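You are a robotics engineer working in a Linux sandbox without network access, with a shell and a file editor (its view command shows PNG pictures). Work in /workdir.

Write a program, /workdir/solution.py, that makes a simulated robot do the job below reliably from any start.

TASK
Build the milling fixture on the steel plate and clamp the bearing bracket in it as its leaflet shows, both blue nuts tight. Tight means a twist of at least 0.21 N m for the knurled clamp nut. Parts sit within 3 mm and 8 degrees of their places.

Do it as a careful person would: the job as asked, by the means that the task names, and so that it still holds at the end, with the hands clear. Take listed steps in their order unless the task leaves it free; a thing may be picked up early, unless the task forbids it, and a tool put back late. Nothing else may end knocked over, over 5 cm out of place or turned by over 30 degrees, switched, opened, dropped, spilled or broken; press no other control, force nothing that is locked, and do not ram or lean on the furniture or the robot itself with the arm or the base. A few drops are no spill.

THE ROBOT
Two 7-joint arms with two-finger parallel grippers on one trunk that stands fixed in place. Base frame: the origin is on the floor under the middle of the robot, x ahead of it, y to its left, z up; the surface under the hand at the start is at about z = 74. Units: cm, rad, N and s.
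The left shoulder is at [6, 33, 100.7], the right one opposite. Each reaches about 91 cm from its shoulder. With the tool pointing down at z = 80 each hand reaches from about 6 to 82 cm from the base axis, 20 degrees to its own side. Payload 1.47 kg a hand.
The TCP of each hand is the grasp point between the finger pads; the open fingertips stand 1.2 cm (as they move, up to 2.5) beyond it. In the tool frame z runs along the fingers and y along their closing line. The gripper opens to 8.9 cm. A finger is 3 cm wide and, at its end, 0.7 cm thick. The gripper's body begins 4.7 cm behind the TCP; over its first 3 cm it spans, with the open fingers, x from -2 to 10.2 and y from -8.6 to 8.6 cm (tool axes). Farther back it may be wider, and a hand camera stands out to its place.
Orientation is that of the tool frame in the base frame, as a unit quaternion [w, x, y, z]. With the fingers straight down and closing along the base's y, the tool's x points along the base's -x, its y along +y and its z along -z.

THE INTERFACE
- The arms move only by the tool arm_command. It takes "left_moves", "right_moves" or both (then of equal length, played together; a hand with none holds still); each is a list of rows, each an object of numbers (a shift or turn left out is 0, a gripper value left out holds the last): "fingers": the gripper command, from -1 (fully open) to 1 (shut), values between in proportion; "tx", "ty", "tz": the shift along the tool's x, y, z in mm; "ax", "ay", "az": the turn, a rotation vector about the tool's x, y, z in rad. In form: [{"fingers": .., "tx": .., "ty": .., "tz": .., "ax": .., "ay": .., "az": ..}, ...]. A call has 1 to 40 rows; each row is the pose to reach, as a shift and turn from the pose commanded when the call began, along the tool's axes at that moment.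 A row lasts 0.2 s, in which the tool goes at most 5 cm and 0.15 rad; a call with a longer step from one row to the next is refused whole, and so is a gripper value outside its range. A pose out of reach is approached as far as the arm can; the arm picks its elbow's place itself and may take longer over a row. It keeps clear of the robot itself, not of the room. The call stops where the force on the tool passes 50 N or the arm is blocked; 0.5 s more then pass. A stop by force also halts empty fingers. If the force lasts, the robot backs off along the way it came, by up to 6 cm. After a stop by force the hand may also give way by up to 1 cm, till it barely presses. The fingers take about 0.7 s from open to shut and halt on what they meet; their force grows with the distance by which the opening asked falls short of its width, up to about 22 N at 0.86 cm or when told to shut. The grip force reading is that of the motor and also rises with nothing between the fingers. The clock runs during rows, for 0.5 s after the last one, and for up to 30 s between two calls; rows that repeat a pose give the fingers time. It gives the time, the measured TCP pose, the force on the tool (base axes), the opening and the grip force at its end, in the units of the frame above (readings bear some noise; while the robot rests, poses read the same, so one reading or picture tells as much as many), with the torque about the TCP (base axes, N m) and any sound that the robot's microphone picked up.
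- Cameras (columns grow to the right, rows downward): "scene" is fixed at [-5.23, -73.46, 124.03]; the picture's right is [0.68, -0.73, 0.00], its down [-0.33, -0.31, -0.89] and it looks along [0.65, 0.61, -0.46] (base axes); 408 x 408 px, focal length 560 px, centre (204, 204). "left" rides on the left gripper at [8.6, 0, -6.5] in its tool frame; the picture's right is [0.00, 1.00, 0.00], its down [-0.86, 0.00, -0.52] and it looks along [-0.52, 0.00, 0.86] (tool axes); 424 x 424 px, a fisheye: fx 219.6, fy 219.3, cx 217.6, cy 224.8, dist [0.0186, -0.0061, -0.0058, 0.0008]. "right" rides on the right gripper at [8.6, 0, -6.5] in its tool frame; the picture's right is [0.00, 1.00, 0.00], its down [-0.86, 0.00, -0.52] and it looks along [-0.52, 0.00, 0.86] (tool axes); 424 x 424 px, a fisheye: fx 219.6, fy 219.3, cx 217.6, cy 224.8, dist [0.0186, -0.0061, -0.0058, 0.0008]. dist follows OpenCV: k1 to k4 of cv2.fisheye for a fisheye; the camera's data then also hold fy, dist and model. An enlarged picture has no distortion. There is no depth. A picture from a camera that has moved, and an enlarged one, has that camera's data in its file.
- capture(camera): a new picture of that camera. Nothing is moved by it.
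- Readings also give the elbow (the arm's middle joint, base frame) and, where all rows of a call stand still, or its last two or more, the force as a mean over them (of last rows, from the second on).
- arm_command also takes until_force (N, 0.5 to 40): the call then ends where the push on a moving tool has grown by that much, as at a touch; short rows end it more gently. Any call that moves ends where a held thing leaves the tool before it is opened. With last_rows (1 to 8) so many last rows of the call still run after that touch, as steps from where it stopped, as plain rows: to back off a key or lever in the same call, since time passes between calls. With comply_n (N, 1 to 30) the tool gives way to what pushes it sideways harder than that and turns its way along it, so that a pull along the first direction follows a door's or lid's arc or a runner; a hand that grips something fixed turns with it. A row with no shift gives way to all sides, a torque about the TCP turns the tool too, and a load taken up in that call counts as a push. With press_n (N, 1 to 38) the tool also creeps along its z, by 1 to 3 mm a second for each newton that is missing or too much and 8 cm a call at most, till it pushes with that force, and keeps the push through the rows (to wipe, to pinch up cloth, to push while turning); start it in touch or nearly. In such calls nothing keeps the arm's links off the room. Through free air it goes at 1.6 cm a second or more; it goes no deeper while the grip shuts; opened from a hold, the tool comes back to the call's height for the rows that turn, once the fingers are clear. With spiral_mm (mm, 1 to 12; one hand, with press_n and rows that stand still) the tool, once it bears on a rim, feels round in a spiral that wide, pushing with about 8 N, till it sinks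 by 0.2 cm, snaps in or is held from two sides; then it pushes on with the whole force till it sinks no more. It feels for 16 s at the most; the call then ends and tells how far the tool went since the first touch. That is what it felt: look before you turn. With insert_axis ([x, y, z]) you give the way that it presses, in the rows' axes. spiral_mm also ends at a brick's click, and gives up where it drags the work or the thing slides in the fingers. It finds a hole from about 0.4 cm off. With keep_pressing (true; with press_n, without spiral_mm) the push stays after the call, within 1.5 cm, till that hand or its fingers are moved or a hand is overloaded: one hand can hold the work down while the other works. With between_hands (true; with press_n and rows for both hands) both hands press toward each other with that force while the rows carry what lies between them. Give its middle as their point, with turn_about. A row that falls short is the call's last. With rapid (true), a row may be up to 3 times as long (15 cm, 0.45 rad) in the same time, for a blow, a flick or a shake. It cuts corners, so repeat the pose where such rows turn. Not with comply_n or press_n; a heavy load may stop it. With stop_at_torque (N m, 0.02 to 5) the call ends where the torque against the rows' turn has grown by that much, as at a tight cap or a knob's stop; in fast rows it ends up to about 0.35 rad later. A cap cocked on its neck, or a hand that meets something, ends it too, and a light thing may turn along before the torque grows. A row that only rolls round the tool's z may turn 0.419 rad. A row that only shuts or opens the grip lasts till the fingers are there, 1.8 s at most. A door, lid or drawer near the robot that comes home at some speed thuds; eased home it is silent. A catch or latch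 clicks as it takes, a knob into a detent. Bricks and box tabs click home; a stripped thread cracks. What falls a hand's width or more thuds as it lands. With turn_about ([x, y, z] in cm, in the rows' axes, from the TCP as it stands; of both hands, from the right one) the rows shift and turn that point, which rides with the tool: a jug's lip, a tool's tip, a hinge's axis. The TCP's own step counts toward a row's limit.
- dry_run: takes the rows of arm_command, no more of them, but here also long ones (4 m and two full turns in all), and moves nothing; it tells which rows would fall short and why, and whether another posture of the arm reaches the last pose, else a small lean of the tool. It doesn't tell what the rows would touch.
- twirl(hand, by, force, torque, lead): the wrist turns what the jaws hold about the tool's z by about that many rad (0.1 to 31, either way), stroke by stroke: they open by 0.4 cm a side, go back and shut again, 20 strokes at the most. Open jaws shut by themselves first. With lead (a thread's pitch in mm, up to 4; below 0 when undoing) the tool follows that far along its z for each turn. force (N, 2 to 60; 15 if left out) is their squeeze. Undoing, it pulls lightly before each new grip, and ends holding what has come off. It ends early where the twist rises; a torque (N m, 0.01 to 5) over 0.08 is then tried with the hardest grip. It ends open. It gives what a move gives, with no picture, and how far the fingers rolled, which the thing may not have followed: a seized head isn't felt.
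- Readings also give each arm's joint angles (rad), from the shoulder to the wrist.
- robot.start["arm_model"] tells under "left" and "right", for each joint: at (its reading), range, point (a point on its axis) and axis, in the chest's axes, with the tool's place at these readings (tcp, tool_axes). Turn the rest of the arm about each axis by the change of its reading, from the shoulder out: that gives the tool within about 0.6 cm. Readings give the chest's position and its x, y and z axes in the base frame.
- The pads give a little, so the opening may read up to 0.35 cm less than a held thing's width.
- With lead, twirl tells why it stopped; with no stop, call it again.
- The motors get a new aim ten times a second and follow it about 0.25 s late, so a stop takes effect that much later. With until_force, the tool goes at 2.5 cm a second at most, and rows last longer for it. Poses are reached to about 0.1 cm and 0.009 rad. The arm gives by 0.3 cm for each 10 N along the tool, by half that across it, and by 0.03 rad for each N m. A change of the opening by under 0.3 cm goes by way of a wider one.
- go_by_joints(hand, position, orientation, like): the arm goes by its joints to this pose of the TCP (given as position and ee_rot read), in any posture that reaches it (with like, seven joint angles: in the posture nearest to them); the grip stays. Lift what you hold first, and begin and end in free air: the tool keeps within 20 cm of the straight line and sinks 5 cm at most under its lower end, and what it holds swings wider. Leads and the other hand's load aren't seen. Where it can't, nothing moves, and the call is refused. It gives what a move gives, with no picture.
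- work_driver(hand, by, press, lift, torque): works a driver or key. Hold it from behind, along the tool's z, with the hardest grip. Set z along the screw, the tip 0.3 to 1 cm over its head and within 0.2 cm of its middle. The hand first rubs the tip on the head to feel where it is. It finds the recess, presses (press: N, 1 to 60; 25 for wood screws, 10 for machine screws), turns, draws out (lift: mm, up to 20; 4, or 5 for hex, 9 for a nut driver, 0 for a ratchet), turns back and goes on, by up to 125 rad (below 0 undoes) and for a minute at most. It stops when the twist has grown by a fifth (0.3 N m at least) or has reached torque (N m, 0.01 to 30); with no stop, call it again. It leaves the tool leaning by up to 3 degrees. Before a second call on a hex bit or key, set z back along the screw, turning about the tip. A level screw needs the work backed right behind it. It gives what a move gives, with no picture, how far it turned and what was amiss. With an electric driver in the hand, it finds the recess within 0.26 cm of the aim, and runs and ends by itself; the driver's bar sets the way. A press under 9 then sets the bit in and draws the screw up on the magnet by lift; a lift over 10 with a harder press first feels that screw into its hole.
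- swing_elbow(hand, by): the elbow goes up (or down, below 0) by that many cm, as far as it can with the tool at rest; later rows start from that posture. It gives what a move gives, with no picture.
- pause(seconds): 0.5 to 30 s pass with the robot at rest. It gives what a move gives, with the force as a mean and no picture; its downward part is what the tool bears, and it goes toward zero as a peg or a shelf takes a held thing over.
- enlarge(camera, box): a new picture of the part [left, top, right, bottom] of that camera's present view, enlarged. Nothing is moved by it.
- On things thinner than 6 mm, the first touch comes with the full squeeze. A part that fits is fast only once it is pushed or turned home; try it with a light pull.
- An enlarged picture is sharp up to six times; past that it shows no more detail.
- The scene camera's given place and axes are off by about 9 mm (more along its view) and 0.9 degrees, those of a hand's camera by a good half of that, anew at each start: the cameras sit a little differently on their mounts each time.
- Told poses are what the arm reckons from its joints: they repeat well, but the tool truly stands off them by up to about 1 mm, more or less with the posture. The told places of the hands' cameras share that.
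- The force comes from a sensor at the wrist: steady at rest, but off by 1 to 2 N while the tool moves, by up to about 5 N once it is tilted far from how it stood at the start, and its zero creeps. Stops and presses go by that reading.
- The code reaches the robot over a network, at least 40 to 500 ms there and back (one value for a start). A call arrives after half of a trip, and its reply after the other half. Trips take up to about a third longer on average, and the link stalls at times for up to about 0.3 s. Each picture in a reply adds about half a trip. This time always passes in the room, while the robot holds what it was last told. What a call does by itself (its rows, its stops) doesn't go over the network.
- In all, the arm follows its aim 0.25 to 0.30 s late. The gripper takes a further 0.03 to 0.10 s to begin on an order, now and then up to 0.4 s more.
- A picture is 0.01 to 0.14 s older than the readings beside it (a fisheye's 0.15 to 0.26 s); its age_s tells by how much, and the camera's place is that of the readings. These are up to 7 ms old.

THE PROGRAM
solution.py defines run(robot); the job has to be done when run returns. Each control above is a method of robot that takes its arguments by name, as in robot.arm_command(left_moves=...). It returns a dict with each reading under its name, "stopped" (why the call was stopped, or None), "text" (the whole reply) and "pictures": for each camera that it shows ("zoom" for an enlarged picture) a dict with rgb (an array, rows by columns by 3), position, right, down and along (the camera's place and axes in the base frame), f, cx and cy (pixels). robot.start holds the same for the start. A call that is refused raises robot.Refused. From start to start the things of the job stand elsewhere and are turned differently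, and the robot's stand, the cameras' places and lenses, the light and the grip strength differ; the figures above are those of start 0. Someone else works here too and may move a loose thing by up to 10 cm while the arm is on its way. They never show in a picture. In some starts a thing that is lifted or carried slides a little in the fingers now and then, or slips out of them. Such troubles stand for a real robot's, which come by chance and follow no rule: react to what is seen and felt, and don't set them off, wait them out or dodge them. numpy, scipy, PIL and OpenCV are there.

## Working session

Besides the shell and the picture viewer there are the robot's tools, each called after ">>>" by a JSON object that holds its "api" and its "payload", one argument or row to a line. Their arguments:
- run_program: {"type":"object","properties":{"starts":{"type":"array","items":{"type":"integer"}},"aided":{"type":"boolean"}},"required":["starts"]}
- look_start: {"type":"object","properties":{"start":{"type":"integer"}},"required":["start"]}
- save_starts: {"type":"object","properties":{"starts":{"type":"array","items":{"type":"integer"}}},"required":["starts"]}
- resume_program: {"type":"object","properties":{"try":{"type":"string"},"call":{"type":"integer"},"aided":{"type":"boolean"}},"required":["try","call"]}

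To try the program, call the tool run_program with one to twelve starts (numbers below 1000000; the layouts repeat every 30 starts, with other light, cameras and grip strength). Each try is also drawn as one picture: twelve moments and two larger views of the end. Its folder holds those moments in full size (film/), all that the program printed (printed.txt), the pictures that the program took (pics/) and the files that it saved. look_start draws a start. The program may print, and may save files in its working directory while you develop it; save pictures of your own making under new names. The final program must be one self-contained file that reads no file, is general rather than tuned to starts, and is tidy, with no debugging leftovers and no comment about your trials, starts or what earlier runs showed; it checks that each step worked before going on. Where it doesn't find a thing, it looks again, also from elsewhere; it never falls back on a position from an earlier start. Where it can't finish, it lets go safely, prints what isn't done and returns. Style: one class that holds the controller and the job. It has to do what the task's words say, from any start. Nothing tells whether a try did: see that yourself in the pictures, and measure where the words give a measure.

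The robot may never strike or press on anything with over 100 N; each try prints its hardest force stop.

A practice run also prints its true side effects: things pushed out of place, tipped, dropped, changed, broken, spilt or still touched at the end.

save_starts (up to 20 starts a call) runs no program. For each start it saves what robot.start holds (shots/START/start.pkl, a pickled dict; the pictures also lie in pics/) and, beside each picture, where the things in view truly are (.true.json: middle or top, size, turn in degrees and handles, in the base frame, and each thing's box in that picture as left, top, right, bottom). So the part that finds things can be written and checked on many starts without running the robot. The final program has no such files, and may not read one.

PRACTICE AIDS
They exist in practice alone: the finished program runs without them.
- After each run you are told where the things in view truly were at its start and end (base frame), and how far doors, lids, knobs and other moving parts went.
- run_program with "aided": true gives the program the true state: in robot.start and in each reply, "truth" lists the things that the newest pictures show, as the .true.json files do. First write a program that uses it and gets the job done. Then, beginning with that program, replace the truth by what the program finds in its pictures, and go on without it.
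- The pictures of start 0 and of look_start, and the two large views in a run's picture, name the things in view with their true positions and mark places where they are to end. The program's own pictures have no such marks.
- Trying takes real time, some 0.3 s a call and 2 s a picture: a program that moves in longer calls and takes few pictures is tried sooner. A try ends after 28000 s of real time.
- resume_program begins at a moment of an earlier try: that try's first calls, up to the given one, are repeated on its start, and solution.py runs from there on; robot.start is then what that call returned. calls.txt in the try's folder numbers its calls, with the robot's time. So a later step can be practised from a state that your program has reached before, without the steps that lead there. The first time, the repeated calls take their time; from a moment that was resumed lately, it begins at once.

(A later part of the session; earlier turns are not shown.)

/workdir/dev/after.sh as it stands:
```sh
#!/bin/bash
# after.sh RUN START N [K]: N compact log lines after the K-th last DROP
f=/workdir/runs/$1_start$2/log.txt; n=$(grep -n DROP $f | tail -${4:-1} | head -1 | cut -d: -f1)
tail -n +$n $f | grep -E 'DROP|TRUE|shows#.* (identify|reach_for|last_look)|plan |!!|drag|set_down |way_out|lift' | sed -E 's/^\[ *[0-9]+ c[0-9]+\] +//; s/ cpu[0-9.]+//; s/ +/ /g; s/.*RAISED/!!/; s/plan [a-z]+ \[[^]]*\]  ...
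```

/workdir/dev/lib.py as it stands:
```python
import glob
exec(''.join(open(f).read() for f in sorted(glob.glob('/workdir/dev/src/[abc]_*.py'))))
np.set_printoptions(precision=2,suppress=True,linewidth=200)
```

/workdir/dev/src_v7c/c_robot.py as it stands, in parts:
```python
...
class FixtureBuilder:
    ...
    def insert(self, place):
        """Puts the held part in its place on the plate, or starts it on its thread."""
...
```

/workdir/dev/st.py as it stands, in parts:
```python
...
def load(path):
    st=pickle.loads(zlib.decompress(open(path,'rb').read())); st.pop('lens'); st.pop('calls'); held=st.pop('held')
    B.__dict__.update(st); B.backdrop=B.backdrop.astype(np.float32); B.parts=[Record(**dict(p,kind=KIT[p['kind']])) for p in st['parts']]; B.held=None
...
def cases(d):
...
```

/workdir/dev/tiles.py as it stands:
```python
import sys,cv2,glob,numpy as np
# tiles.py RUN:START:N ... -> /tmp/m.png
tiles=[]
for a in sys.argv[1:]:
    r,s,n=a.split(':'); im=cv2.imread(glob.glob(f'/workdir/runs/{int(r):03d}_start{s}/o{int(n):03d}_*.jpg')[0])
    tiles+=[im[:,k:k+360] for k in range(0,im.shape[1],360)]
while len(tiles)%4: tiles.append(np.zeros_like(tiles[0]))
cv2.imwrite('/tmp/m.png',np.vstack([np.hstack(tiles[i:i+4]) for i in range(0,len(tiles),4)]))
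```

>>> {"api": "run_program", "payload": {
  "starts": [330,331,332,333,334,335,336,337,338,339,340,341],
  "aided": true
}}

```text
start 330: the program ran to its end; ended at 1973 s after 1135 calls; force stops 0; side effects: none; picture: runs/021_start330/film.png
truly, at the start (base frame, cm): rest pad middle [51.7, 5.2, 76.1], turned -72.0 degrees; rest pad middle [44.3, 10.4, 76.1], turned -47.0 degrees; rest pad middle [60.3, 26.5, 75.3], turned 18.0 degrees; locating pin middle [75.6, 11.8, 74.7], turned -90.0 degrees; locating pin middle [49.3, 0.7, 76.9], turned -32.0 degrees; heel post middle [72.2, 27.4, 76.2], turned -82.0 degrees; heel post middle [39.1, 2.5, 76.2], turned -123.0 degrees; bearing bracket middle [42.7, -39.3, 76.5], turned -170.0 degrees; clamping strap middle [40.7, -26.1, 75.1], turned -81.0 degrees; thick washer middle [55.0, -26.0, 75.9], turned -90.0 degrees; clamping strap middle [60.6, -37.9, 75.4], turned -170.0 degrees; thick washer middle [55.0, -31.5, 75.9], turned -90.0 degrees; knurled clamp nut middle [49.3, -23.3, 75.7], turned 111.0 degrees; knurled clamp nut middle [43.8, -10.9, 75.7], turned 163.0 degrees; fixture kit board middle [57.0, -8.0, 75.2], turned -90.0 degrees; fixture plate middle [62.0, -8.0, 78.3], turned -90.0 degrees
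truly, at the end (base frame, cm): rest pad middle [60.3, -4.0, 76.9], turned -87.0 degrees; rest pad middle [63.7, -4.0, 76.9], turned -102.0 degrees; rest pad middle [62.0, -12.0, 76.9], turned 34.0 degrees; locating pin middle [60.3, -6.8, 77.6], turned -124.0 degrees; locating pin middle [63.9, -9.2, 77.8], turned -11.0 degrees; heel post middle [62.0, -18.6, 77.8], turned -152.0 degrees; heel post middle [62.0, 2.6, 77.8], turned -102.0 degrees; bearing bracket middle [62.3, -8.0, 80.0], turned -89.0 degrees; clamping strap middle [62.1, -15.7, 79.9], turned -90.0 degrees; thick washer middle [62.0, -0.6, 80.9], turned -29.0 degrees; clamping strap middle [62.0, -0.2, 80.0], turned 91.0 degrees; thick washer middle [62.0, -15.4, 80.8], turned 151.0 degrees; knurled clamp nut middle [62.0, -0.6, 82.6], turned 54.0 degrees; knurled clamp nut middle [62.0, -15.4, 82.6], turned 100.0 degrees; fixed jaw middle [66.0, 49.2, 75.1], turned 92.0 degrees; sliding jaw middle [66.0, 42.8, 75.1], turned 92.0 degrees
Twist measured on the nuts (N m): 0.00, 0.00.
Not done: not both nuts are tight.
placed 14 cpu 538 events 9

start 331: the program ran to its end; ended at 2034 s after 957 calls; force stops 0; side effects: none; picture: runs/021_start331/film.png
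truly, at the start (base frame, cm): rest pad middle [49.4, 18.1, 76.1], turned -76.0 degrees; rest pad middle [79.2, 10.2, 75.3], turned 129.0 degrees; rest pad middle [48.8, 21.9, 76.1], turned 40.0 degrees; locating pin middle [55.4, 29.8, 74.7], turned -5.0 degrees; locating pin middle [52.2, 9.8, 76.9], turned -28.0 degrees; heel post middle [49.7, 13.5, 77.0], turned 100.0 degrees; heel post middle [65.6, 27.8, 76.2], turned 156.0 degrees; bearing bracket middle [49.1, -1.7, 76.5], turned 87.0 degrees; clamping strap middle [49.5, -18.1, 75.4], turned -110.0 degrees; thick washer middle [60.0, -26.0, 75.9], turned -90.0 degrees; clamping strap middle [70.1, -43.6, 74.6], turned -3.0 degrees; thick washer middle [60.0, -31.5, 75.9], turned -90.0 degrees; knurled clamp nut middle [45.0, 6.7, 74.9], turned -15.0 degrees; knurled clamp nut middle [57.7, -38.7, 75.7], turned 65.0 degrees; fixture kit board middle [62.0, -8.0, 75.2], turned -90.0 degrees; fixture plate middle [67.0, -8.0, 78.3], turned -90.0 degrees
truly, at the end (base frame, cm): rest pad middle [68.7, -4.0, 76.9], turned -169.0 degrees; rest pad middle [67.0, -12.0, 76.9], turned 137.0 degrees; rest pad middle [65.3, -4.0, 76.9], turned 10.0 degrees; locating pin middle [65.2, -6.8, 77.7], turned -169.0 degrees; locating pin middle [68.8, -9.2, 77.7], turned -100.0 degrees; heel post middle [67.0, 2.6, 77.8], turned 67.0 degrees; heel post middle [67.0, -18.6, 77.8], turned 148.0 degrees; bearing bracket middle [67.0, -8.0, 79.9], turned 89.0 degrees; clamping strap middle [67.0, -15.7, 79.8], turned -90.0 degrees; thick washer middle [67.0, -0.6, 80.7], turned -139.0 degrees; clamping strap middle [66.9, -0.2, 79.8], turned 90.0 degrees; thick washer middle [67.0, -15.5, 80.7], turned -102.0 degrees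; knurled clamp nut middle [67.0, -15.4, 82.6], turned -30.0 degrees; knurled clamp nut middle [67.0, -0.7, 81.9], turned 43.0 degrees; fixed jaw middle [71.0, 49.2, 75.1], turned 92.0 degrees; sliding jaw middle [71.0, 42.8, 75.1], turned 92.0 degrees
Twist measured on the nuts (N m): 0.00, 0.00.
Not done: not both nuts are tight.
placed 14 cpu 979 events 9

start 332: the program ran to its end; ended at 1828 s after 976 calls; force stops 0; side effects: none; picture: runs/021_start332/film.png
truly, at the start (base frame, cm): rest pad middle [44.1, 31.6, 75.3], turned -160.0 degrees; rest pad middle [70.8, 27.9, 76.1], turned 88.0 degrees; rest pad middle [67.4, 12.5, 76.1], turned 11.0 degrees; locating pin middle [70.7, 14.4, 76.9], turned 14.0 degrees; locating pin middle [48.7, 30.6, 76.9], turned -157.0 degrees; heel post middle [51.3, 36.3, 76.2], turned 2.0 degrees; heel post middle [69.8, 18.5, 77.0], turned 143.0 degrees; bearing bracket middle [48.8, 3.7, 76.5], turned 77.0 degrees; clamping strap middle [41.1, -33.8, 75.1], turned 77.0 degrees; thick washer middle [55.0, -21.0, 75.9], turned -90.0 degrees; clamping strap middle [51.4, -34.9, 75.4], turned 108.0 degrees; thick washer middle [55.0, -26.5, 75.9], turned -90.0 degrees; knurled clamp nut middle [61.0, -36.7, 75.7], turned -152.0 degrees; knurled clamp nut middle [45.1, -10.0, 75.7], turned 147.0 degrees; fixture kit board middle [57.0, -3.0, 75.2], turned -90.0 degrees; fixture plate middle [62.0, -3.0, 78.3], turned -90.0 degrees
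truly, at the end (base frame, cm): rest pad middle [63.7, 1.0, 76.9], turned 170.0 degrees; rest pad middle [60.3, 1.0, 76.9], turned 108.0 degrees; rest pad middle [62.0, -7.0, 76.9], turned 16.0 degrees; locating pin middle [60.2, -1.8, 77.7], turned -144.0 degrees; locating pin middle [63.8, -4.2, 77.7], turned 173.0 degrees; heel post middle [62.0, -13.6, 77.8], turned -51.0 degrees; heel post middle [62.0, 7.6, 77.8], turned 99.0 degrees; bearing bracket middle [62.1, -3.0, 79.9], turned 90.0 degrees; clamping strap middle [62.1, -10.7, 79.8], turned -90.0 degrees; thick washer middle [61.9, -10.4, 80.7], turned 64.0 degrees; clamping strap middle [62.0, 4.7, 79.8], turned 90.0 degrees; thick washer middle [62.0, 4.4, 80.7], turned -73.0 degrees; knurled clamp nut middle [62.0, 4.4, 82.6], turned -145.0 degrees; knurled clamp nut middle [62.0, -10.4, 82.6], turned -23.0 degrees; fixed jaw middle [66.0, 54.2, 75.1], turned 92.0 degrees; sliding jaw middle [66.0, 47.8, 75.1], turned 92.0 degrees
Twist measured on the nuts (N m): 0.00, 0.00.
Not done: not both nuts are tight.
placed 14 cpu 729 events 10

start 333: the program ran to its end; ended at 1224 s after 592 calls; force stops 0; side effects: none; picture: runs/021_start333/film.png
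truly, at the start (base frame, cm): rest pad middle [52.6, 15.3, 76.1], turned 107.0 degrees; rest pad middle [51.7, 11.9, 76.1], turned 87.0 degrees; rest pad middle [70.8, 36.3, 76.1], turned 107.0 degrees; locating pin middle [72.6, 30.5, 76.1], turned 80.0 degrees; locating pin middle [51.1, 3.4, 76.9], turned 104.0 degrees; heel post middle [59.7, 42.8, 76.2], turned 58.0 degrees; heel post middle [43.6, 35.6, 77.0], turned -54.0 degrees; bearing bracket middle [47.0, 23.0, 76.5], turned -90.0 degrees; clamping strap middle [64.6, -25.1, 75.4], turned 128.0 degrees; thick washer middle [55.0, -11.0, 75.9], turned -90.0 degrees; clamping strap middle [44.7, -18.8, 75.4], turned 147.0 degrees; thick washer middle [55.0, -16.5, 75.9], turned -90.0 degrees; knurled clamp nut middle [55.8, -25.1, 75.7], turned -68.0 degrees; knurled clamp nut middle [48.6, -9.9, 75.7], turned -61.0 degrees; fixture kit board middle [57.0, 7.0, 75.2], turned -90.0 degrees; fixture plate middle [62.0, 7.0, 78.3], turned -90.0 degrees
truly, at the end (base frame, cm): rest pad middle [62.0, 3.0, 76.9], turned 80.0 degrees; rest pad middle [60.3, 11.0, 76.9], turned -169.0 degrees; rest pad middle [63.7, 11.0, 76.9], turned 74.0 degrees; locating pin middle [60.2, 8.2, 77.7], turned -15.0 degrees; locating pin middle [63.8, 5.8, 77.7], turned 146.0 degrees; heel post middle [62.0, -3.6, 77.8], turned -11.0 degrees; heel post middle [62.0, 17.6, 77.8], turned -115.0 degrees; bearing bracket middle [62.1, 7.0, 79.9], turned -90.0 degrees; clamping strap middle [51.7, -3.4, 76.0], turned 152.0 degrees; thick washer middle [55.0, -11.0, 75.9], turned -90.0 degrees; clamping strap middle [62.0, 14.7, 79.8], turned 90.0 degrees; thick washer middle [55.0, -16.5, 75.9], turned -90.0 degrees; knurled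 clamp nut middle [55.8, -25.1, 75.7], turned -68.0 degrees; knurled clamp nut middle [48.6, -9.9, 75.7], turned -61.0 degrees; sliding jaw middle [66.0, 57.8, 75.1], turned 92.0 degrees; fixed jaw middle [66.0, 64.2, 75.1], turned 92.0 degrees
Stopping: a clamping strap could not be put in its place.
Not done: 1 x clamping strap not in place.
Not done: 2 x thick washer not in place.
Not done: 2 x clamp nut not in place.
Twist measured on the nuts (N m): none.
Not done: not both nuts are tight.
placed 9 cpu 973 events 10

start 334: the program ran to its end; ended at 2680 s after 1640 calls; force stops 0; side effects: none; picture: runs/021_start334/film.png
truly, at the start (base frame, cm): rest pad middle [56.8, 1.9, 76.1], turned -99.0 degrees; rest pad middle [77.8, 9.6, 75.3], turned -151.0 degrees; rest pad middle [49.2, 13.2, 76.1], turned 143.0 degrees; locating pin middle [48.0, 18.6, 76.9], turned -163.0 degrees; locating pin middle [53.8, 7.2, 76.9], turned -159.0 degrees; heel post middle [51.7, 20.0, 77.0], turned 110.0 degrees; heel post middle [74.6, 14.8, 77.0], turned -14.0 degrees; bearing bracket middle [47.8, -1.8, 76.5], turned -2.0 degrees; clamping strap middle [66.4, -40.2, 75.4], turned -3.0 degrees; thick washer middle [60.0, -26.0, 75.9], turned -90.0 degrees; clamping strap middle [68.2, -34.3, 75.4], turned 34.0 degrees; thick washer middle [60.0, -31.5, 75.9], turned -90.0 degrees; knurled clamp nut middle [56.0, -16.3, 75.7], turned -17.0 degrees; knurled clamp nut middle [47.5, -39.6, 75.7], turned 80.0 degrees; fixture kit board middle [62.0, -8.0, 75.2], turned -90.0 degrees; fixture plate middle [67.0, -8.0, 78.3], turned -90.0 degrees
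truly, at the end (base frame, cm): rest pad middle [68.7, -4.0, 76.9], turned -148.0 degrees; rest pad middle [67.0, -12.0, 76.9], turned 165.0 degrees; rest pad middle [65.3, -4.0, 76.9], turned 124.0 degrees; locating pin middle [68.9, -9.2, 77.8], turned 175.0 degrees; locating pin middle [65.2, -6.8, 77.8], turned 121.0 degrees; heel post middle [67.0, 2.6, 77.8], turned 56.0 degrees; heel post middle [67.0, -18.6, 77.8], turned -24.0 degrees; bearing bracket middle [67.1, -8.0, 79.9], turned -90.0 degrees; clamping strap middle [67.1, -0.2, 79.8], turned 90.0 degrees; thick washer middle [67.0, -0.6, 80.7], turned -66.0 degrees; clamping strap middle [66.9, -15.8, 79.8], turned -89.0 degrees; thick washer middle [62.1, -11.5, 77.1], turned 134.0 degrees; knurled clamp nut middle [56.0, -16.3, 75.7], turned -17.0 degrees; knurled clamp nut middle [47.5, -39.6, 75.7], turned 80.0 degrees; fixed jaw middle [71.0, 49.2, 75.1], turned 92.0 degrees; sliding jaw middle [71.0, 42.8, 75.1], turned 92.0 degrees
Stopping: a thick washer could not be put in its place.
Not done: 1 x thick washer not in place.
Not done: 2 x clamp nut not in place.
Twist measured on the nuts (N m): none.
Not done: not both nuts are tight.
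placed 11 cpu 1040 events 14

start 335: the program ran to its end; ended at 1632 s after 810 calls; force stops 0; side effects: none; picture: runs/021_start335/film.png
truly, at the start (base frame, cm): rest pad middle [70.7, 36.8, 75.3], turned 55.0 degrees; rest pad middle [54.1, 39.4, 75.3], turned 132.0 degrees; rest pad middle [73.7, 40.3, 75.3], turned -19.0 degrees; locating pin middle [46.2, 20.6, 76.1], turned -31.0 degrees; locating pin middle [51.9, 15.7, 76.9], turned 7.0 degrees; heel post middle [67.3, 17.5, 77.0], turned -121.0 degrees; heel post middle [53.5, 21.1, 77.0], turned -86.0 degrees; bearing bracket middle [48.6, -2.2, 76.5], turned 163.0 degrees; clamping strap middle [64.7, -33.6, 75.1], turned -48.0 degrees; thick washer middle [60.0, -16.0, 75.9], turned -90.0 degrees; clamping strap middle [74.5, -23.7, 75.4], turned -157.0 degrees; thick washer middle [60.0, -21.5, 75.9], turned -90.0 degrees; knurled clamp nut middle [43.7, 6.0, 74.9], turned -20.0 degrees; knurled clamp nut middle [45.1, -19.0, 74.9], turned 94.0 degrees; fixture kit board middle [62.0, 2.0, 75.2], turned -90.0 degrees; fixture plate middle [67.0, 2.0, 78.3], turned -90.0 degrees
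truly, at the end (base frame, cm): rest pad middle [65.3, 6.0, 76.9], turned 71.0 degrees; rest pad middle [68.7, 6.0, 76.9], turned 87.0 degrees; rest pad middle [67.0, -2.0, 76.9], turned -79.0 degrees; locating pin middle [68.8, 0.8, 77.7], turned -41.0 degrees; locating pin middle [65.2, 3.2, 77.7], turned -67.0 degrees; heel post middle [67.0, 12.6, 77.8], turned -120.0 degrees; heel post middle [67.0, -8.6, 77.8], turned -65.0 degrees; bearing bracket middle [67.1, 2.0, 79.9], turned 90.0 degrees; clamping strap middle [67.0, 9.8, 79.7], turned 90.0 degrees; thick washer middle [67.0, -5.4, 80.7], turned -45.0 degrees; clamping strap middle [67.1, -5.7, 79.8], turned -90.0 degrees; thick washer middle [66.9, 9.4, 80.6], turned -68.0 degrees; knurled clamp nut middle [67.0, -5.4, 82.6], turned -155.0 degrees; knurled clamp nut middle [67.0, 9.4, 82.6], turned 27.0 degrees; fixed jaw middle [71.0, 59.2, 75.1], turned 92.0 degrees; sliding jaw middle [71.0, 52.8, 75.1], turned 92.0 degrees
Twist measured on the nuts (N m): 0.00, 0.00.
Not done: not both nuts are tight.
placed 14 cpu 559 events 8

start 336: the program ran to its end; ended at 3359 s after 1743 calls; force stops 0; side effects: none; picture: runs/021_start336/film.png
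truly, at the start (base frame, cm): rest pad middle [49.6, 23.4, 74.9], turned -103.0 degrees; rest pad middle [74.4, 45.7, 75.3], turned 108.0 degrees; rest pad middle [55.7, 32.4, 76.1], turned -113.0 degrees; locating pin middle [62.9, 18.1, 76.9], turned 20.0 degrees; locating pin middle [68.7, 45.8, 76.1], turned 80.0 degrees; heel post middle [79.8, 28.5, 75.8], turned -90.0 degrees; heel post middle [68.5, 41.7, 76.2], turned 3.0 degrees; bearing bracket middle [54.7, 10.6, 76.5], turned 4.0 degrees; clamping strap middle [69.0, -24.5, 75.4], turned 39.0 degrees; thick washer middle [65.0, -11.0, 75.9], turned -90.0 degrees; clamping strap middle [77.3, -21.7, 75.4], turned -53.0 degrees; thick washer middle [65.0, -16.5, 75.9], turned -90.0 degrees; knurled clamp nut middle [51.1, -23.2, 75.0], turned 143.0 degrees; knurled clamp nut middle [61.7, -24.7, 75.7], turned 166.0 degrees; fixture kit board middle [67.0, 7.0, 75.2], turned -90.0 degrees
truly, at the end (base frame, cm): rest pad middle [72.0, 3.0, 76.9], turned 60.0 degrees; rest pad middle [70.3, 11.0, 76.9], turned 119.0 degrees; rest pad middle [73.7, 11.0, 76.9], turned -134.0 degrees; locating pin middle [73.8, 5.8, 77.7], turned 11.0 degrees; locating pin middle [70.2, 8.2, 77.7], turned -33.0 degrees; heel post middle [72.0, -3.6, 77.8], turned -52.0 degrees; heel post middle [72.0, 17.6, 77.8], turned -70.0 degrees; bearing bracket middle [72.0, 6.9, 79.9], turned 91.0 degrees; clamping strap middle [72.1, -0.7, 79.8], turned -90.0 degrees; thick washer middle [70.0, 10.9, 79.9], turned 123.0 degrees; clamping strap middle [72.0, 14.7, 79.8], turned 89.0 degrees; thick washer middle [72.0, 14.4, 80.7], turned -60.0 degrees; knurled clamp nut middle [51.1, -23.2, 75.0], turned 143.0 degrees;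 knurled clamp nut middle [61.7, -24.7, 75.7], turned 166.0 degrees; sliding jaw middle [76.0, 57.8, 75.1], turned 92.0 degrees; fixed jaw middle [76.0, 64.2, 75.1], turned 92.0 degrees
Stopping: a thick washer could not be put in its place.
Not done: 1 x thick washer not in place.
Not done: 2 x clamp nut not in place.
Twist measured on the nuts (N m): none.
Not done: not both nuts are tight.
placed 11 cpu 1147 events 13

start 337: the program ran to its end; ended at 2396 s after 1316 calls; force stops 0; side effects: fx strap0 on the floor; picture: runs/021_start337/film.png
truly, at the start (base frame, cm): rest pad middle [78.9, 4.0, 75.3], turned -123.0 degrees; rest pad middle [53.1, 29.6, 75.3], turned 114.0 degrees; rest pad middle [49.5, -12.1, 76.1], turned -80.0 degrees; locating pin middle [60.5, 27.2, 74.9], turned 23.0 degrees; locating pin middle [67.4, 29.1, 74.8], turned -179.0 degrees; heel post middle [74.7, 11.5, 77.0], turned 108.0 degrees; heel post middle [57.1, 27.4, 76.2], turned -101.0 degrees; bearing bracket middle [49.7, 0.7, 76.5], turned 120.0 degrees; clamping strap middle [45.9, -24.9, 75.1], turned 72.0 degrees; thick washer middle [60.0, -26.0, 75.9], turned -90.0 degrees; clamping strap middle [69.6, -38.1, 75.4], turned -41.0 degrees; thick washer middle [60.0, -31.5, 75.9], turned -90.0 degrees; knurled clamp nut middle [51.7, -24.3, 75.7], turned -22.0 degrees; knurled clamp nut middle [61.2, -36.6, 75.7], turned 11.0 degrees; fixture kit board middle [62.0, -8.0, 75.2], turned -90.0 degrees; fixture plate middle [67.0, -8.0, 78.3], turned -90.0 degrees
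truly, at the end (base frame, cm): rest pad middle [67.0, -12.0, 76.9], turned -168.0 degrees; rest pad middle [65.3, -4.0, 76.9], turned 139.0 degrees; rest pad middle [68.7, -4.0, 76.9], turned -125.0 degrees; locating pin middle [65.2, -6.8, 77.7], turned -117.0 degrees; locating pin middle [68.8, -9.2, 77.7], turned 9.0 degrees; heel post middle [67.0, -18.6, 77.8], turned 123.0 degrees; heel post middle [67.0, 2.6, 77.8], turned -163.0 degrees; bearing bracket middle [67.1, -8.0, 79.9], turned 90.0 degrees; clamping strap middle [34.9, -9.5, 0.6], turned -9.0 degrees; thick washer middle [60.0, -26.0, 75.9], turned -90.0 degrees; clamping strap middle [67.1, -0.2, 79.8], turned 90.0 degrees; thick washer middle [60.0, -31.5, 75.9], turned -90.0 degrees; knurled clamp nut middle [51.7, -24.3, 75.7], turned -22.0 degrees; knurled clamp nut middle [61.2, -36.6, 75.7], turned 11.0 degrees; fixed jaw middle [71.0, 49.2, 75.1], turned 92.0 degrees; sliding jaw middle [71.0, 42.8, 75.1], turned 92.0 degrees
Stopping: a clamping strap could not be put in its place.
Not done: 1 x clamping strap not in place.
Not done: 2 x thick washer not in place.
Not done: 2 x clamp nut not in place.
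Twist measured on the nuts (N m): none.
Not done: not both nuts are tight.
placed 9 cpu 1027 events 12

start 338: the program ran to its end; ended at 1408 s after 701 calls; force stops 0; side effects: none; picture: runs/021_start338/film.png
truly, at the start (base frame, cm): rest pad middle [52.6, 24.7, 76.1], turned -77.0 degrees; rest pad middle [45.7, 15.2, 75.3], turned 128.0 degrees; rest pad middle [79.2, 27.5, 75.3], turned -95.0 degrees; locating pin middle [75.0, 38.0, 76.1], turned 1.0 degrees; locating pin middle [75.0, 32.4, 76.9], turned -45.0 degrees; heel post middle [67.5, 41.0, 76.2], turned -40.0 degrees; heel post middle [74.9, 24.5, 77.0], turned -23.0 degrees; bearing bracket middle [54.4, 6.5, 76.5], turned -77.0 degrees; clamping strap middle [68.0, -31.1, 75.4], turned -37.0 degrees; thick washer middle [60.0, -16.0, 75.9], turned -90.0 degrees; clamping strap middle [48.0, -20.0, 75.4], turned 0.0 degrees; thick washer middle [60.0, -21.5, 75.9], turned -90.0 degrees; knurled clamp nut middle [46.1, 5.3, 75.3], turned -96.0 degrees; knurled clamp nut middle [48.2, -7.9, 75.7], turned -143.0 degrees; fixture kit board middle [62.0, 2.0, 75.2], turned -90.0 degrees; fixture plate middle [67.0, 2.0, 78.3], turned -90.0 degrees
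truly, at the end (base frame, cm): rest pad middle [68.7, 6.0, 76.9], turned -76.0 degrees; rest pad middle [65.3, 6.0, 76.9], turned 178.0 degrees; rest pad middle [67.0, -2.0, 76.9], turned -151.0 degrees; locating pin middle [65.2, 3.2, 77.7], turned -102.0 degrees; locating pin middle [68.8, 0.8, 77.7], turned -56.0 degrees; heel post middle [67.0, 12.6, 77.8], turned -99.0 degrees; heel post middle [67.0, -8.6, 77.8], turned -99.0 degrees; bearing bracket middle [67.0, 1.9, 79.9], turned -90.0 degrees; clamping strap middle [67.1, -5.8, 79.8], turned -90.0 degrees; thick washer middle [67.0, 9.4, 80.6], turned 114.0 degrees; clamping strap middle [67.0, 9.8, 79.7], turned 90.0 degrees; thick washer middle [67.0, -5.4, 80.7], turned -50.0 degrees; knurled clamp nut middle [67.0, 9.4, 82.6], turned 82.0 degrees; knurled clamp nut middle [67.0, -5.4, 82.6], turned -109.0 degrees; fixed jaw middle [71.0, 59.2, 75.1], turned 92.0 degrees; sliding jaw middle [71.0, 52.8, 75.1], turned 92.0 degrees
Twist measured on the nuts (N m): 0.00, 0.00.
Not done: not both nuts are tight.
placed 14 cpu 577 events 8

start 339: the program ran to its end; ended at 1711 s after 826 calls; force stops 0; side effects: none; picture: runs/021_start339/film.png
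truly, at the start (base frame, cm): rest pad middle [44.5, -2.0, 75.3], turned -156.0 degrees; rest pad middle [57.4, -9.8, 76.1], turned -139.0 degrees; rest pad middle [73.5, 11.1, 76.1], turned -46.0 degrees; locating pin middle [47.7, 7.2, 76.9], turned 98.0 degrees; locating pin middle [57.4, 24.4, 74.7], turned 18.0 degrees; heel post middle [74.0, 7.1, 77.0], turned 57.0 degrees; heel post middle [47.8, 2.4, 77.0], turned -88.0 degrees; bearing bracket middle [47.8, -10.8, 76.5], turned 46.0 degrees; clamping strap middle [67.8, -48.2, 75.0], turned 173.0 degrees; thick washer middle [60.0, -31.0, 75.9], turned -90.0 degrees; clamping strap middle [50.8, -20.0, 75.4], turned -12.0 degrees; thick washer middle [60.0, -36.5, 75.9], turned -90.0 degrees; knurled clamp nut middle [75.5, -33.5, 75.7], turned -7.0 degrees; knurled clamp nut middle [44.1, -34.0, 74.9], turned -106.0 degrees; fixture plate middle [67.0, -13.0, 78.3], turned -90.0 degrees; fixture kit board middle [62.0, -13.0, 75.2], turned -90.0 degrees
truly, at the end (base frame, cm): rest pad middle [65.3, -9.0, 76.9], turned -167.0 degrees; rest pad middle [68.7, -9.0, 76.9], turned 169.0 degrees; rest pad middle [67.0, -17.0, 76.9], turned -106.0 degrees; locating pin middle [68.8, -14.2, 77.7], turned 79.0 degrees; locating pin middle [65.2, -11.8, 77.7], turned 101.0 degrees; heel post middle [67.0, -23.6, 77.8], turned 73.0 degrees; heel post middle [67.0, -2.4, 77.8], turned -74.0 degrees; bearing bracket middle [67.0, -13.0, 79.9], turned 90.0 degrees; clamping strap middle [67.1, -20.7, 79.8], turned -90.0 degrees; thick washer middle [67.0, -5.6, 80.7], turned 26.0 degrees; clamping strap middle [67.0, -5.2, 79.8], turned 89.0 degrees; thick washer middle [67.0, -20.4, 80.7], turned -82.0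 degrees; knurled clamp nut middle [67.0, -20.4, 82.6], turned 101.0 degrees; knurled clamp nut middle [67.0, -5.6, 82.6], turned 93.0 degrees; fixed jaw middle [71.0, 44.2, 75.1], turned 92.0 degrees; sliding jaw middle [71.0, 37.8, 75.1], turned 92.0 degrees
Twist measured on the nuts (N m): 0.00, 0.00.
Not done: not both nuts are tight.
placed 14 cpu 482 events 9

start 340: the program ran to its end; ended at 1430 s after 828 calls; force stops 0; side effects: none; picture: runs/021_start340/film.png
truly, at the start (base frame, cm): rest pad middle [81.6, -11.6, 76.1], turned 88.0 degrees; rest pad middle [53.7, -8.9, 76.1], turned 119.0 degrees; rest pad middle [52.5, 13.4, 76.1], turned -178.0 degrees; locating pin middle [70.8, 2.2, 75.6], turned -7.0 degrees; locating pin middle [58.7, 7.0, 76.9], turned -16.0 degrees; heel post middle [58.7, 17.7, 77.0], turned -174.0 degrees; heel post middle [57.2, -12.0, 77.0], turned -92.0 degrees; bearing bracket middle [57.6, -0.7, 76.5], turned 169.0 degrees; clamping strap middle [62.6, -43.1, 75.4], turned 86.0 degrees; thick washer middle [65.0, -31.0, 75.9], turned -90.0 degrees; clamping strap middle [79.7, -36.6, 75.4], turned 58.0 degrees; thick washer middle [65.0, -36.5, 75.9], turned -90.0 degrees; knurled clamp nut middle [56.4, -20.8, 75.7], turned -139.0 degrees; knurled clamp nut middle [74.3, -48.4, 75.3], turned 140.0 degrees; fixture kit board middle [67.0, -13.0, 75.2], turned -90.0 degrees
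truly, at the end (base frame, cm): rest pad middle [72.0, -17.0, 76.9], turned 128.0 degrees; rest pad middle [73.7, -9.0, 76.9], turned 64.0 degrees; rest pad middle [70.3, -9.0, 76.9], turned 158.0 degrees; locating pin middle [70.3, -11.8, 77.7], turned 75.0 degrees; locating pin middle [73.9, -14.2, 77.7], turned -36.0 degrees; heel post middle [72.0, -2.4, 77.8], turned 153.0 degrees; heel post middle [72.0, -23.6, 77.8], turned -67.0 degrees; bearing bracket middle [72.1, -13.1, 79.9], turned 90.0 degrees; clamping strap middle [72.1, -20.8, 79.8], turned -90.0 degrees; thick washer middle [72.0, -5.7, 80.7], turned -64.0 degrees; clamping strap middle [72.1, -5.3, 79.8], turned 91.0 degrees; thick washer middle [72.0, -20.4, 80.7], turned -80.0 degrees; knurled clamp nut middle [72.0, -20.4, 82.6], turned 42.0 degrees; knurled clamp nut middle [72.0, -5.6, 82.6], turned -155.0 degrees; fixed jaw middle [76.0, 44.2, 75.1], turned 92.0 degrees; sliding jaw middle [76.0, 37.8, 75.1], turned 92.0 degrees
Twist measured on the nuts (N m): 0.00, 0.00.
Not done: not both nuts are tight.
placed 14 cpu 506 events 8

start 341: the program ran to its end; ended at 1278 s after 715 calls; force stops 0; side effects: none; picture: runs/021_start341/film.png
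truly, at the start (base frame, cm): rest pad middle [52.1, 17.6, 76.1], turned -65.0 degrees; rest pad middle [72.5, 11.4, 76.1], turned 112.0 degrees; rest pad middle [52.0, 24.9, 76.1], turned -170.0 degrees; locating pin middle [66.3, 25.7, 76.9], turned 95.0 degrees; locating pin middle [76.6, 8.1, 76.9], turned -133.0 degrees; heel post middle [52.4, 5.6, 77.0], turned 14.0 degrees; heel post middle [49.9, 0.4, 77.0], turned -54.0 degrees; bearing bracket middle [48.7, -10.7, 76.5], turned -114.0 degrees; clamping strap middle [65.8, -28.4, 75.4], turned 121.0 degrees; thick washer middle [60.0, -26.0, 75.9], turned -90.0 degrees; clamping strap middle [70.9, -39.5, 75.4], turned -74.0 degrees; thick washer middle [60.0, -31.5, 75.9], turned -90.0 degrees; knurled clamp nut middle [62.4, -35.9, 75.7], turned -131.0 degrees; knurled clamp nut middle [52.1, -37.0, 75.7], turned 178.0 degrees; fixture kit board middle [62.0, -8.0, 75.2], turned -90.0 degrees; fixture plate middle [67.0, -8.0, 78.3], turned -90.0 degrees
truly, at the end (base frame, cm): rest pad middle [68.7, -4.0, 76.9], turned -130.0 degrees; rest pad middle [67.0, -12.0, 76.9], turned 37.0 degrees; rest pad middle [65.3, -4.0, 76.9], turned -138.0 degrees; locating pin middle [68.8, -9.2, 77.7], turned 60.0 degrees; locating pin middle [65.2, -6.8, 77.7], turned 151.0 degrees; heel post middle [67.0, 2.6, 77.8], turned -14.0 degrees; heel post middle [67.0, -18.6, 77.8], turned 56.0 degrees; bearing bracket middle [67.1, -8.0, 79.9], turned -90.0 degrees; clamping strap middle [67.0, -0.2, 79.8], turned 90.0 degrees; thick washer middle [67.0, -15.4, 80.7], turned -89.0 degrees; clamping strap middle [67.1, -15.7, 79.8], turned -90.0 degrees; thick washer middle [67.0, -0.7, 80.7], turned -49.0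 degrees; knurled clamp nut middle [67.0, -15.4, 82.6], turned -118.0 degrees; knurled clamp nut middle [67.0, -0.6, 82.6], turned 166.0 degrees; fixed jaw middle [71.0, 49.2, 75.1], turned 92.0 degrees; sliding jaw middle [71.0, 42.8, 75.1], turned 92.0 degrees
Twist measured on the nuts (N m): 0.00, 0.00.
Not done: not both nuts are tight.
placed 14 cpu 527 events 6
```

```bash
cd /workdir; wc -l /tmp/s3.txt;  awk '$8>0.3 || $12>5' /tmp/s3.txt; for s in 337 333; do echo "== $s"; dev/after.sh 021 $s 36; done; grep -c DROP runs/021*/log.txt | tr '\n' ' ' | sed 's/runs.021_start//g; s/.log.txt//g'
```

```text
81 /tmp/s3.txt
== 337
!! DROP strap uv [-8.69 -0.85] h 8.5
!! the clamping strap slipped out of the fingers
TRUE [([16.9, -21.2, -1.7], 13), ([-9.1, -3.9, 0.6], 180)]
shows#87 identify strap [63.21 1.36 77.51] T3 0.67 /0.79 err [0.11 0.16 0.11] trueT180
shows#88 identify strap [63.19 1.36 77.4 ] T180 0.70 /0.82 err [ 0.09 0.16 -0. ] trueT180
plan => strap[63.19 1.36 77.4 ] T180 left cost 43.7 w2.4 tool [63.2 1.06 79.79 -1.54 0.35 -0. ] rest [54.01 0.09 75.4 ] T180 
shows#89 reach_for strap [63.17 1.1 77.39] T180 0.79 /0.82 err [ 0.07 -0.1 -0.01] trueT180
way_out strap[63.17 1.1 77.39] T180 => [-0.25 0.75 0. ] T0 
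lift strap[63.17 1.1 77.39] T180 [63.18 0.81 82.28] T160 => True 
!! the clamping strap slipped out of the fingers
TRUE [([16.9, -21.2, -1.7], 13), ([-9.2, -3.5, 0.6], 180)]
shows#90 identify strap [63.47 1.24 77.33] T180 0.68 /0.76 err [-0.03 -0.06 -0.07] trueT180
plan => strap[63.47 1.24 77.33] T180 left cost 44.8 w2.4 tool [63.34 0.93 79.71 -1.55 0.35 0.06] rest [54.01 0.09 75.4 ] T180 
shows#91 reach_for strap [63.49 1.21 77.34] T180 0.74 /0.76 err [-0.01 -0.09 -0.06] trueT180
way_out strap[63.49 1.21 77.34] T180 => [-0.5 0.75 0. ] T0 
lift strap[63.49 1.21 77.34] T180 [63.21 0.9 82.23] T160 => True 
shows#96 identify strap [54.01 0.02 75.4 ] T180 0.72 /0.79 err [ 0.01 -0.08 0. ] trueT180
set_down [54.01 0.09 75.4 ] T180 => 
plan => strap[ 45.97 -24.8 75.06] T13 left cost 1.0 w2.4 tool [ 45.59 -24.42 77.34 -1.92 0.1 0.21] rest - 
shows#97 reach_for strap [ 45.9 -25.03 75.07] T13 0.80 /0.85 err [ 0. -0.13 -0.03] trueT13
way_out strap[ 45.9 -25.03 75.07] T13 => [0. 0. 0.] T0 
lift strap[ 45.9 -25.03 75.07] T13 [ 44.94 -24.45 80.31] T167 => True 
!! the clamping strap slipped out of the fingers
TRUE [([1.5, -32.2, -76.2], 180), ([-8.0, -13.0, -1.4], 180)]
shows#98 identify strap [59.58 -8.96 76.98] T85 0.23 /0.00 LOW err [ 5.58 -9.06 1.58] trueT180
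shows#99 identify strap [68.83 -2.06 79.89] T89 0.44 /0.44 err [14.83 -2.16 4.49] trueT180
shows#100 identify strap [69.14 -2.16 80.05] T96 0.41 /0.41 LOW err [15.14 -2.26 4.65] trueT180
shows#101 identify strap [68.91 -2.21 79.96] T82 0.41 /0.41 LOW err [14.91 -2.31 4.56] trueT180
shows#102 identify strap [69.14 -2.18 80.05] T96 0.41 /0.41 LOW err [15.14 -2.28 4.65] trueT180
shows#103 identify strap [69.63 5.1 78.67] T102 0.40 /0.00 LOW err [15.63 5. 3.27] trueT180
plan => strap[54.01 0.02 75.4 ] T180 right cost 16.2 w7.9 tool [53.67 -0.36 76.97 0.83 1.05 -0. ] rest [54.01 0.09 76.4 ] T90 
shows#104 reach_for strap [54.04 0.21 75.4 ] T180 0.63 /0.64 err [ 0.04 0.11 -0. ] trueT180
way_out strap[54.04 0.21 75.4 ] T180 => [0. 0. 0.] T0 
lift strap[54.04 0.21 75.4 ] T180 [53.69 -0.17 79.46] T120 => True 
shows#109 identify strap [54.12 0.31 76.03] T89 0.69 /0.80 err [0.02 0.11 0.03] trueT90
set_down [54.01 0.09 76.4 ] T90 => 
== 333
!! DROP strap uv [ 8.44 -0.59] h 9.3
!! the clamping strap slipped out of the fingers
TRUE [([10.3, -4.4, 1.2], 90), ([-7.7, -0.1, 3.0], 0)]
shows#80 identify strap [57.82 -3.25 77.87] T91 0.60 /0.69 err [ 0.12 0.05 -0.13] trueT90
plan => strap[57.82 -3.25 77.87] T91 right cost 9.4 w1.2 tool [57.87 -3.26 79.56 1.19 -0.01 0.03] rest [49.07 -0.95 76. ] T90 
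shows#81 reach_for strap [57.8 -3.25 77.87] T91 0.50 /0.60 err [ 0.1 0.05 -0.13] trueT90
way_out strap[57.8 -3.25 77.87] T91 => [0. 0. 0.] T0 
lift strap[57.8 -3.25 77.87] T91 [57.92 -3.29 82.86] T179 => True 
shows#86 identify strap [49.19 -0.89 76.03] T91 0.61 /0.73 err [0.09 0.01 0.03] trueT90
set_down [49.07 -0.95 76. ] T90 => 
plan => strap[49.19 -0.89 76.03] T91 right cost 8.6 w7.9 tool [49.19 0.58 76.78 1.57 -0.37 -0.01] rest [49.07 -0.95 75.4 ] T0 
shows#87 reach_for strap [49.21 -0.69 75.98] T91 0.52 /0.53 err [ 0.11 0.21 -0.02] trueT90
!! the fingers missed the clamping strap
TRUE [([10.4, -10.4, -0.8], 90), ([-7.7, -0.1, 3.0], 0)]
shows#88 identify strap [51.92 -3.42 76.09] T91 0.61 /0.72 err [ 0.22 -0.02 0.09] trueT90
plan => 
!! no clamping strap was found that a hand can take
TRUE [([10.4, -10.4, -0.8], 90), ([-7.7, -0.1, 3.0], 0)]
shows#89 identify strap [51.64 -3.48 76.03] T90 0.63 /0.63 err [-0.06 -0.08 0.03] trueT90
plan => 
drag strap[51.64 -3.48 76.03] T90 => 
!! no clamping strap was found that a hand can take
TRUE [([10.4, -10.4, -0.8], 90), ([-7.7, -0.1, 3.0], 0)]
shows#90 identify strap [51.85 -3.41 76.03] T91 0.62 /0.73 err [ 0.15 -0.01 0.03] trueT90
plan => 
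drag strap[51.85 -3.41 76.03] T91 => 
!! no clamping strap was found that a hand can take
TRUE [([10.4, -10.4, -0.8], 90), ([-7.7, -0.1, 3.0], 0)]
shows#91 identify strap [51.86 -3.43 76.03] T91 0.62 /0.74 err [ 0.16 -0.03 0.03] trueT90
plan => 
drag strap[51.86 -3.43 76.03] T91 => 
!! no clamping strap was found that a hand can take
TRUE [([10.4, -10.4, -0.8], 90), ([-7.7, -0.1, 3.0], 0)]
shows#92 identify strap [51.94 -3.41 76.11] T91 0.58 /0.70 err [ 0.24 -0.01 0.11] trueT90
plan => 
drag strap[51.94 -3.41 76.11] T91 => 
330:5 331:7 332:6 333:3 334:5 335:6 336:4 337:1 338:6 339:8 340:5 341:6 
```

```bash
cd /workdir && grep -n "bracket" runs/021_start330/log.txt | tail -22 | cut -c1-210; n=$(grep -n "shows_in_place bracket" runs/021_start330/log.txt | head -1 | cut -d: -f1); sed -n "$((n-8)),$((n))p" runs/021_start330/log.txt | cut -c1-230; ls runs/021_start330 | grep -v -E "^o[0-9]|state_"
```

```text
30:[ 234 c133]    shows#9 identify bracket [ 42.74 -39.2   76.49] T0 0.77 /0.89  err [ 0.04  0.1  -0.01] trueT0
31:[ 234 c133] identify bracket [ 43.25 -39.26  75.8 ] =>   cpu8.2
239:[ 617 c338] plan bracket [0.  0.  3.1] T0 => bracket[ 42.74 -39.2   76.49] T0 right cost 0.7 w1.9 tool [ 42.74 -39.2   79.34   0.18  -0.    -0.  ] rest -  cpu0.5
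240:[ 628 c344]    shows#74 reach_for bracket [ 42.72 -39.2   76.49] T0 0.78 /0.89  err [ 0.02  0.1  -0.01] trueT0
242:[ 632 c346] reach_for bracket[ 42.72 -39.2   76.49] T0 right cost 0.7 w1.9 tool [ 42.74 -39.2   79.34   0.18  -0.    -0.  ] rest - => [ 42.73 -39.2   81.89] T180  cpu0.5
243:[ 633 c347] way_out bracket[ 42.72 -39.2   76.49] T0 => [0. 0. 0.] T0  cpu0.0
245:[ 635 c348] lift bracket[ 42.72 -39.2   76.49] T0 [ 42.73 -39.2   81.89] T180 => True  cpu0.0
246:[ 635 c348] pick bracket[ 42.72 -39.2   76.49] T0 right cost 0.7 w1.9 tool [ 42.74 -39.2   79.34   0.18  -0.    -0.  ] rest - =>  grip [-0.02  0.    2.8 ] axis [-0. -0. -1.] w 2.08 F [ 0.3  0.1 -2.4] cpu0.5
248:[ 639 c351]    shows#75 check_hold bracket [61.91 -7.96 82.32] T1 0.70 /0.70  err [ 0.01  0.04 -0.08] trueT0
249:[ 639 c351]    shows#76 check_hold bracket [61.89 -8.07 82.17] T0 0.63 /0.63  err [-0.01 -0.07 -0.23] trueT0
250:[ 639 c351]    shows#77 check_hold bracket [62.1  -7.87 81.62] T1 0.28 /0.28 LOW err [ 0.2   0.13 -0.78] trueT0
251:[ 639 c351]    shows#78 check_hold bracket [61.91 -7.99 82.29] T1 0.69 /0.69  err [ 0.01  0.01 -0.11] trueT0
257:[ 651 c358]    shows#79 check_hold bracket [62.05 -7.95 82.36] T0 0.70 /0.70  err [ 0.05 -0.05 -0.04] trueT1
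258:[ 651 c358]    shows#80 check_hold bracket [62.04 -8.   82.05] T3 0.57 /0.57  err [ 0.04 -0.1  -0.35] trueT1
259:[ 651 c358]    shows#81 check_hold bracket [61.86 -8.18 81.59] T2 0.35 /0.35 LOW err [-0.14 -0.28 -0.81] trueT1
260:[ 651 c358]    shows#82 check_hold bracket [62.05 -7.95 82.35] T0 0.70 /0.70  err [ 0.05 -0.05 -0.05] trueT1
265:[ 662 c364]    shows#83 shows_in_place bracket [62.13 -7.98 79.92] T1 0.40 /0.40 LOW err [-0.17  0.02 -0.08] trueT6
266:[ 662 c364] shows_in_place bracket[62.02 -7.93 79.9 ] T0 => True  cpu0.2
268:[ 662 c364] advance bracket [0.  0.  3.1] T0 => True  cpu4.9
[ 651 c358]    shows#79 check_hold bracket [62.05 -7.95 82.36] T0 0.70 /0.70  err [ 0.05 -0.05 -0.04] trueT1
[ 651 c358]    shows#80 check_hold bracket [62.04 -8.   82.05] T3 0.57 /0.57  err [ 0.04 -0.1  -0.35] trueT1
[ 651 c358]    shows#81 check_hold bracket [61.86 -8.18 81.59] T2 0.35 /0.35 LOW err [-0.14 -0.28 -0.81] trueT1
[ 651 c358]    shows#82 check_hold bracket [62.05 -7.95 82.35] T0 0.70 /0.70  err [ 0.05 -0.05 -0.05] trueT1
[ 651 c358] check_hold => 0.03 grip [-0.09  0.03  2.88] axis [-0.03 -0.01 -1.  ] w 2.08 cpu1.3
[ 651 c359] plate_as_seen => [62.02 -7.89 76.8 ] T0 shift [0.01 0.04 0.  ] rot [ 0.01 -0.01  0.1 ] cpu0.4
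[ 651 c359] aim [62.02 -7.89 79.9 ] T0 => [62.01 -7.72 82.78] T178 course [62.01 -7.72 82.78  1.57 -0.03  0.01] cpu0.0
[ 654 c361]      arm_command {'until_force': 6} -> [62.05 -7.74 83.02] F [ 0.7 -0.4 -0.5] M [0.06 0.07 0.  ] w 2.08 g 27.9 | stopped in row 20 (right hand): the force on the tool changed by as mu
[ 662 c364]    shows#83 shows_in_place bracket [62.13 -7.98 79.92] T1 0.40 /0.40 LOW err [-0.17  0.02 -0.08] trueT6
calls.txt
cases.pkl
film
film.png
joints.txt
log.txt
pics
printed.txt
solution.py
```

```bash
cd /workdir && for k in bracket strap pin post pad washer; do echo -n "$k: "; grep -h "shows#.* shows_in_place $k" runs/01[467]_*/log.txt runs/02[01]_*/log.txt | grep -o "trueT[0-9]*" | sort -V | uniq -c | awk '{printf "%s×%s ",$2,$1}'; echo; done; grep -H "shows#.* shows_in_place bracket" runs/01[467]_*/log.txt runs/02[01]_*/log.txt | grep -v -E "trueT[01]$" | cut -c1-170; python3 - <<'EOF'
import sys; sys.path.insert(0,'/workdir/dev')
from st import *
C=pickle.load(open('/workdir/runs/021_start330/cases.pkl','rb'))
for n in (74,79,83,84,95,len(C)-1):
    c=C[n]; print(n,c['where'],c['kind'],[(t['name'].split()[-1],t['centre'],t['tilt']) for t in c['truth'] if t['name'].split()[-1] in('bracket','pin') ])
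EOF
python3 dev/tiles.py 021:330:79 021:330:83 021:337:97 021:333:87
```

```text
bracket: trueT0×55 trueT6×1 
strap: trueT0×100 trueT2×1 trueT4×1 trueT178×1 trueT179×1 
pin: trueT0×116 trueT180×2 
post: trueT0×114 
pad: trueT0×180 
washer: trueT0×85 trueT2×1 trueT4×1 trueT177×1 trueT178×1 trueT180×4 
runs/021_start330/log.txt:[ 662 c364]    shows#83 shows_in_place bracket [62.13 -7.98 79.92] T1 0.40 /0.40 LOW err [-0.17  0.02 -0.08] trueT6
74 reach_for bearing bracket [('pin', [60.2, -6.8, 77.5], 180), ('pin', [63.8, -9.2, 77.7], 0), ('bracket', [42.7, -39.3, 76.5], 0)]
79 check_hold bearing bracket [('pin', [60.2, -6.8, 77.5], 180), ('pin', [63.8, -9.2, 77.7], 0), ('bracket', [62.0, -7.9, 82.4], 1)]
83 shows_in_place bearing bracket [('pin', [60.3, -6.8, 77.6], 177), ('pin', [63.9, -9.2, 77.8], 2), ('bracket', [62.3, -8.0, 80.0], 6)]
84 reach_for clamping strap [('pin', [60.3, -6.8, 77.6], 177), ('pin', [63.9, -9.2, 77.8], 2), ('bracket', [62.3, -8.0, 80.0], 6)]
95 check_hold clamping strap [('pin', [60.3, -6.8, 77.6], 177), ('pin', [63.9, -9.2, 77.8], 3), ('bracket', [62.3, -8.0, 80.0], 6)]
202 shows_in_place clamp nut [('pin', [60.3, -6.8, 77.6], 175), ('pin', [63.9, -9.2, 77.8], 5), ('bracket', [62.3, -8.0, 80.0], 5)]
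```

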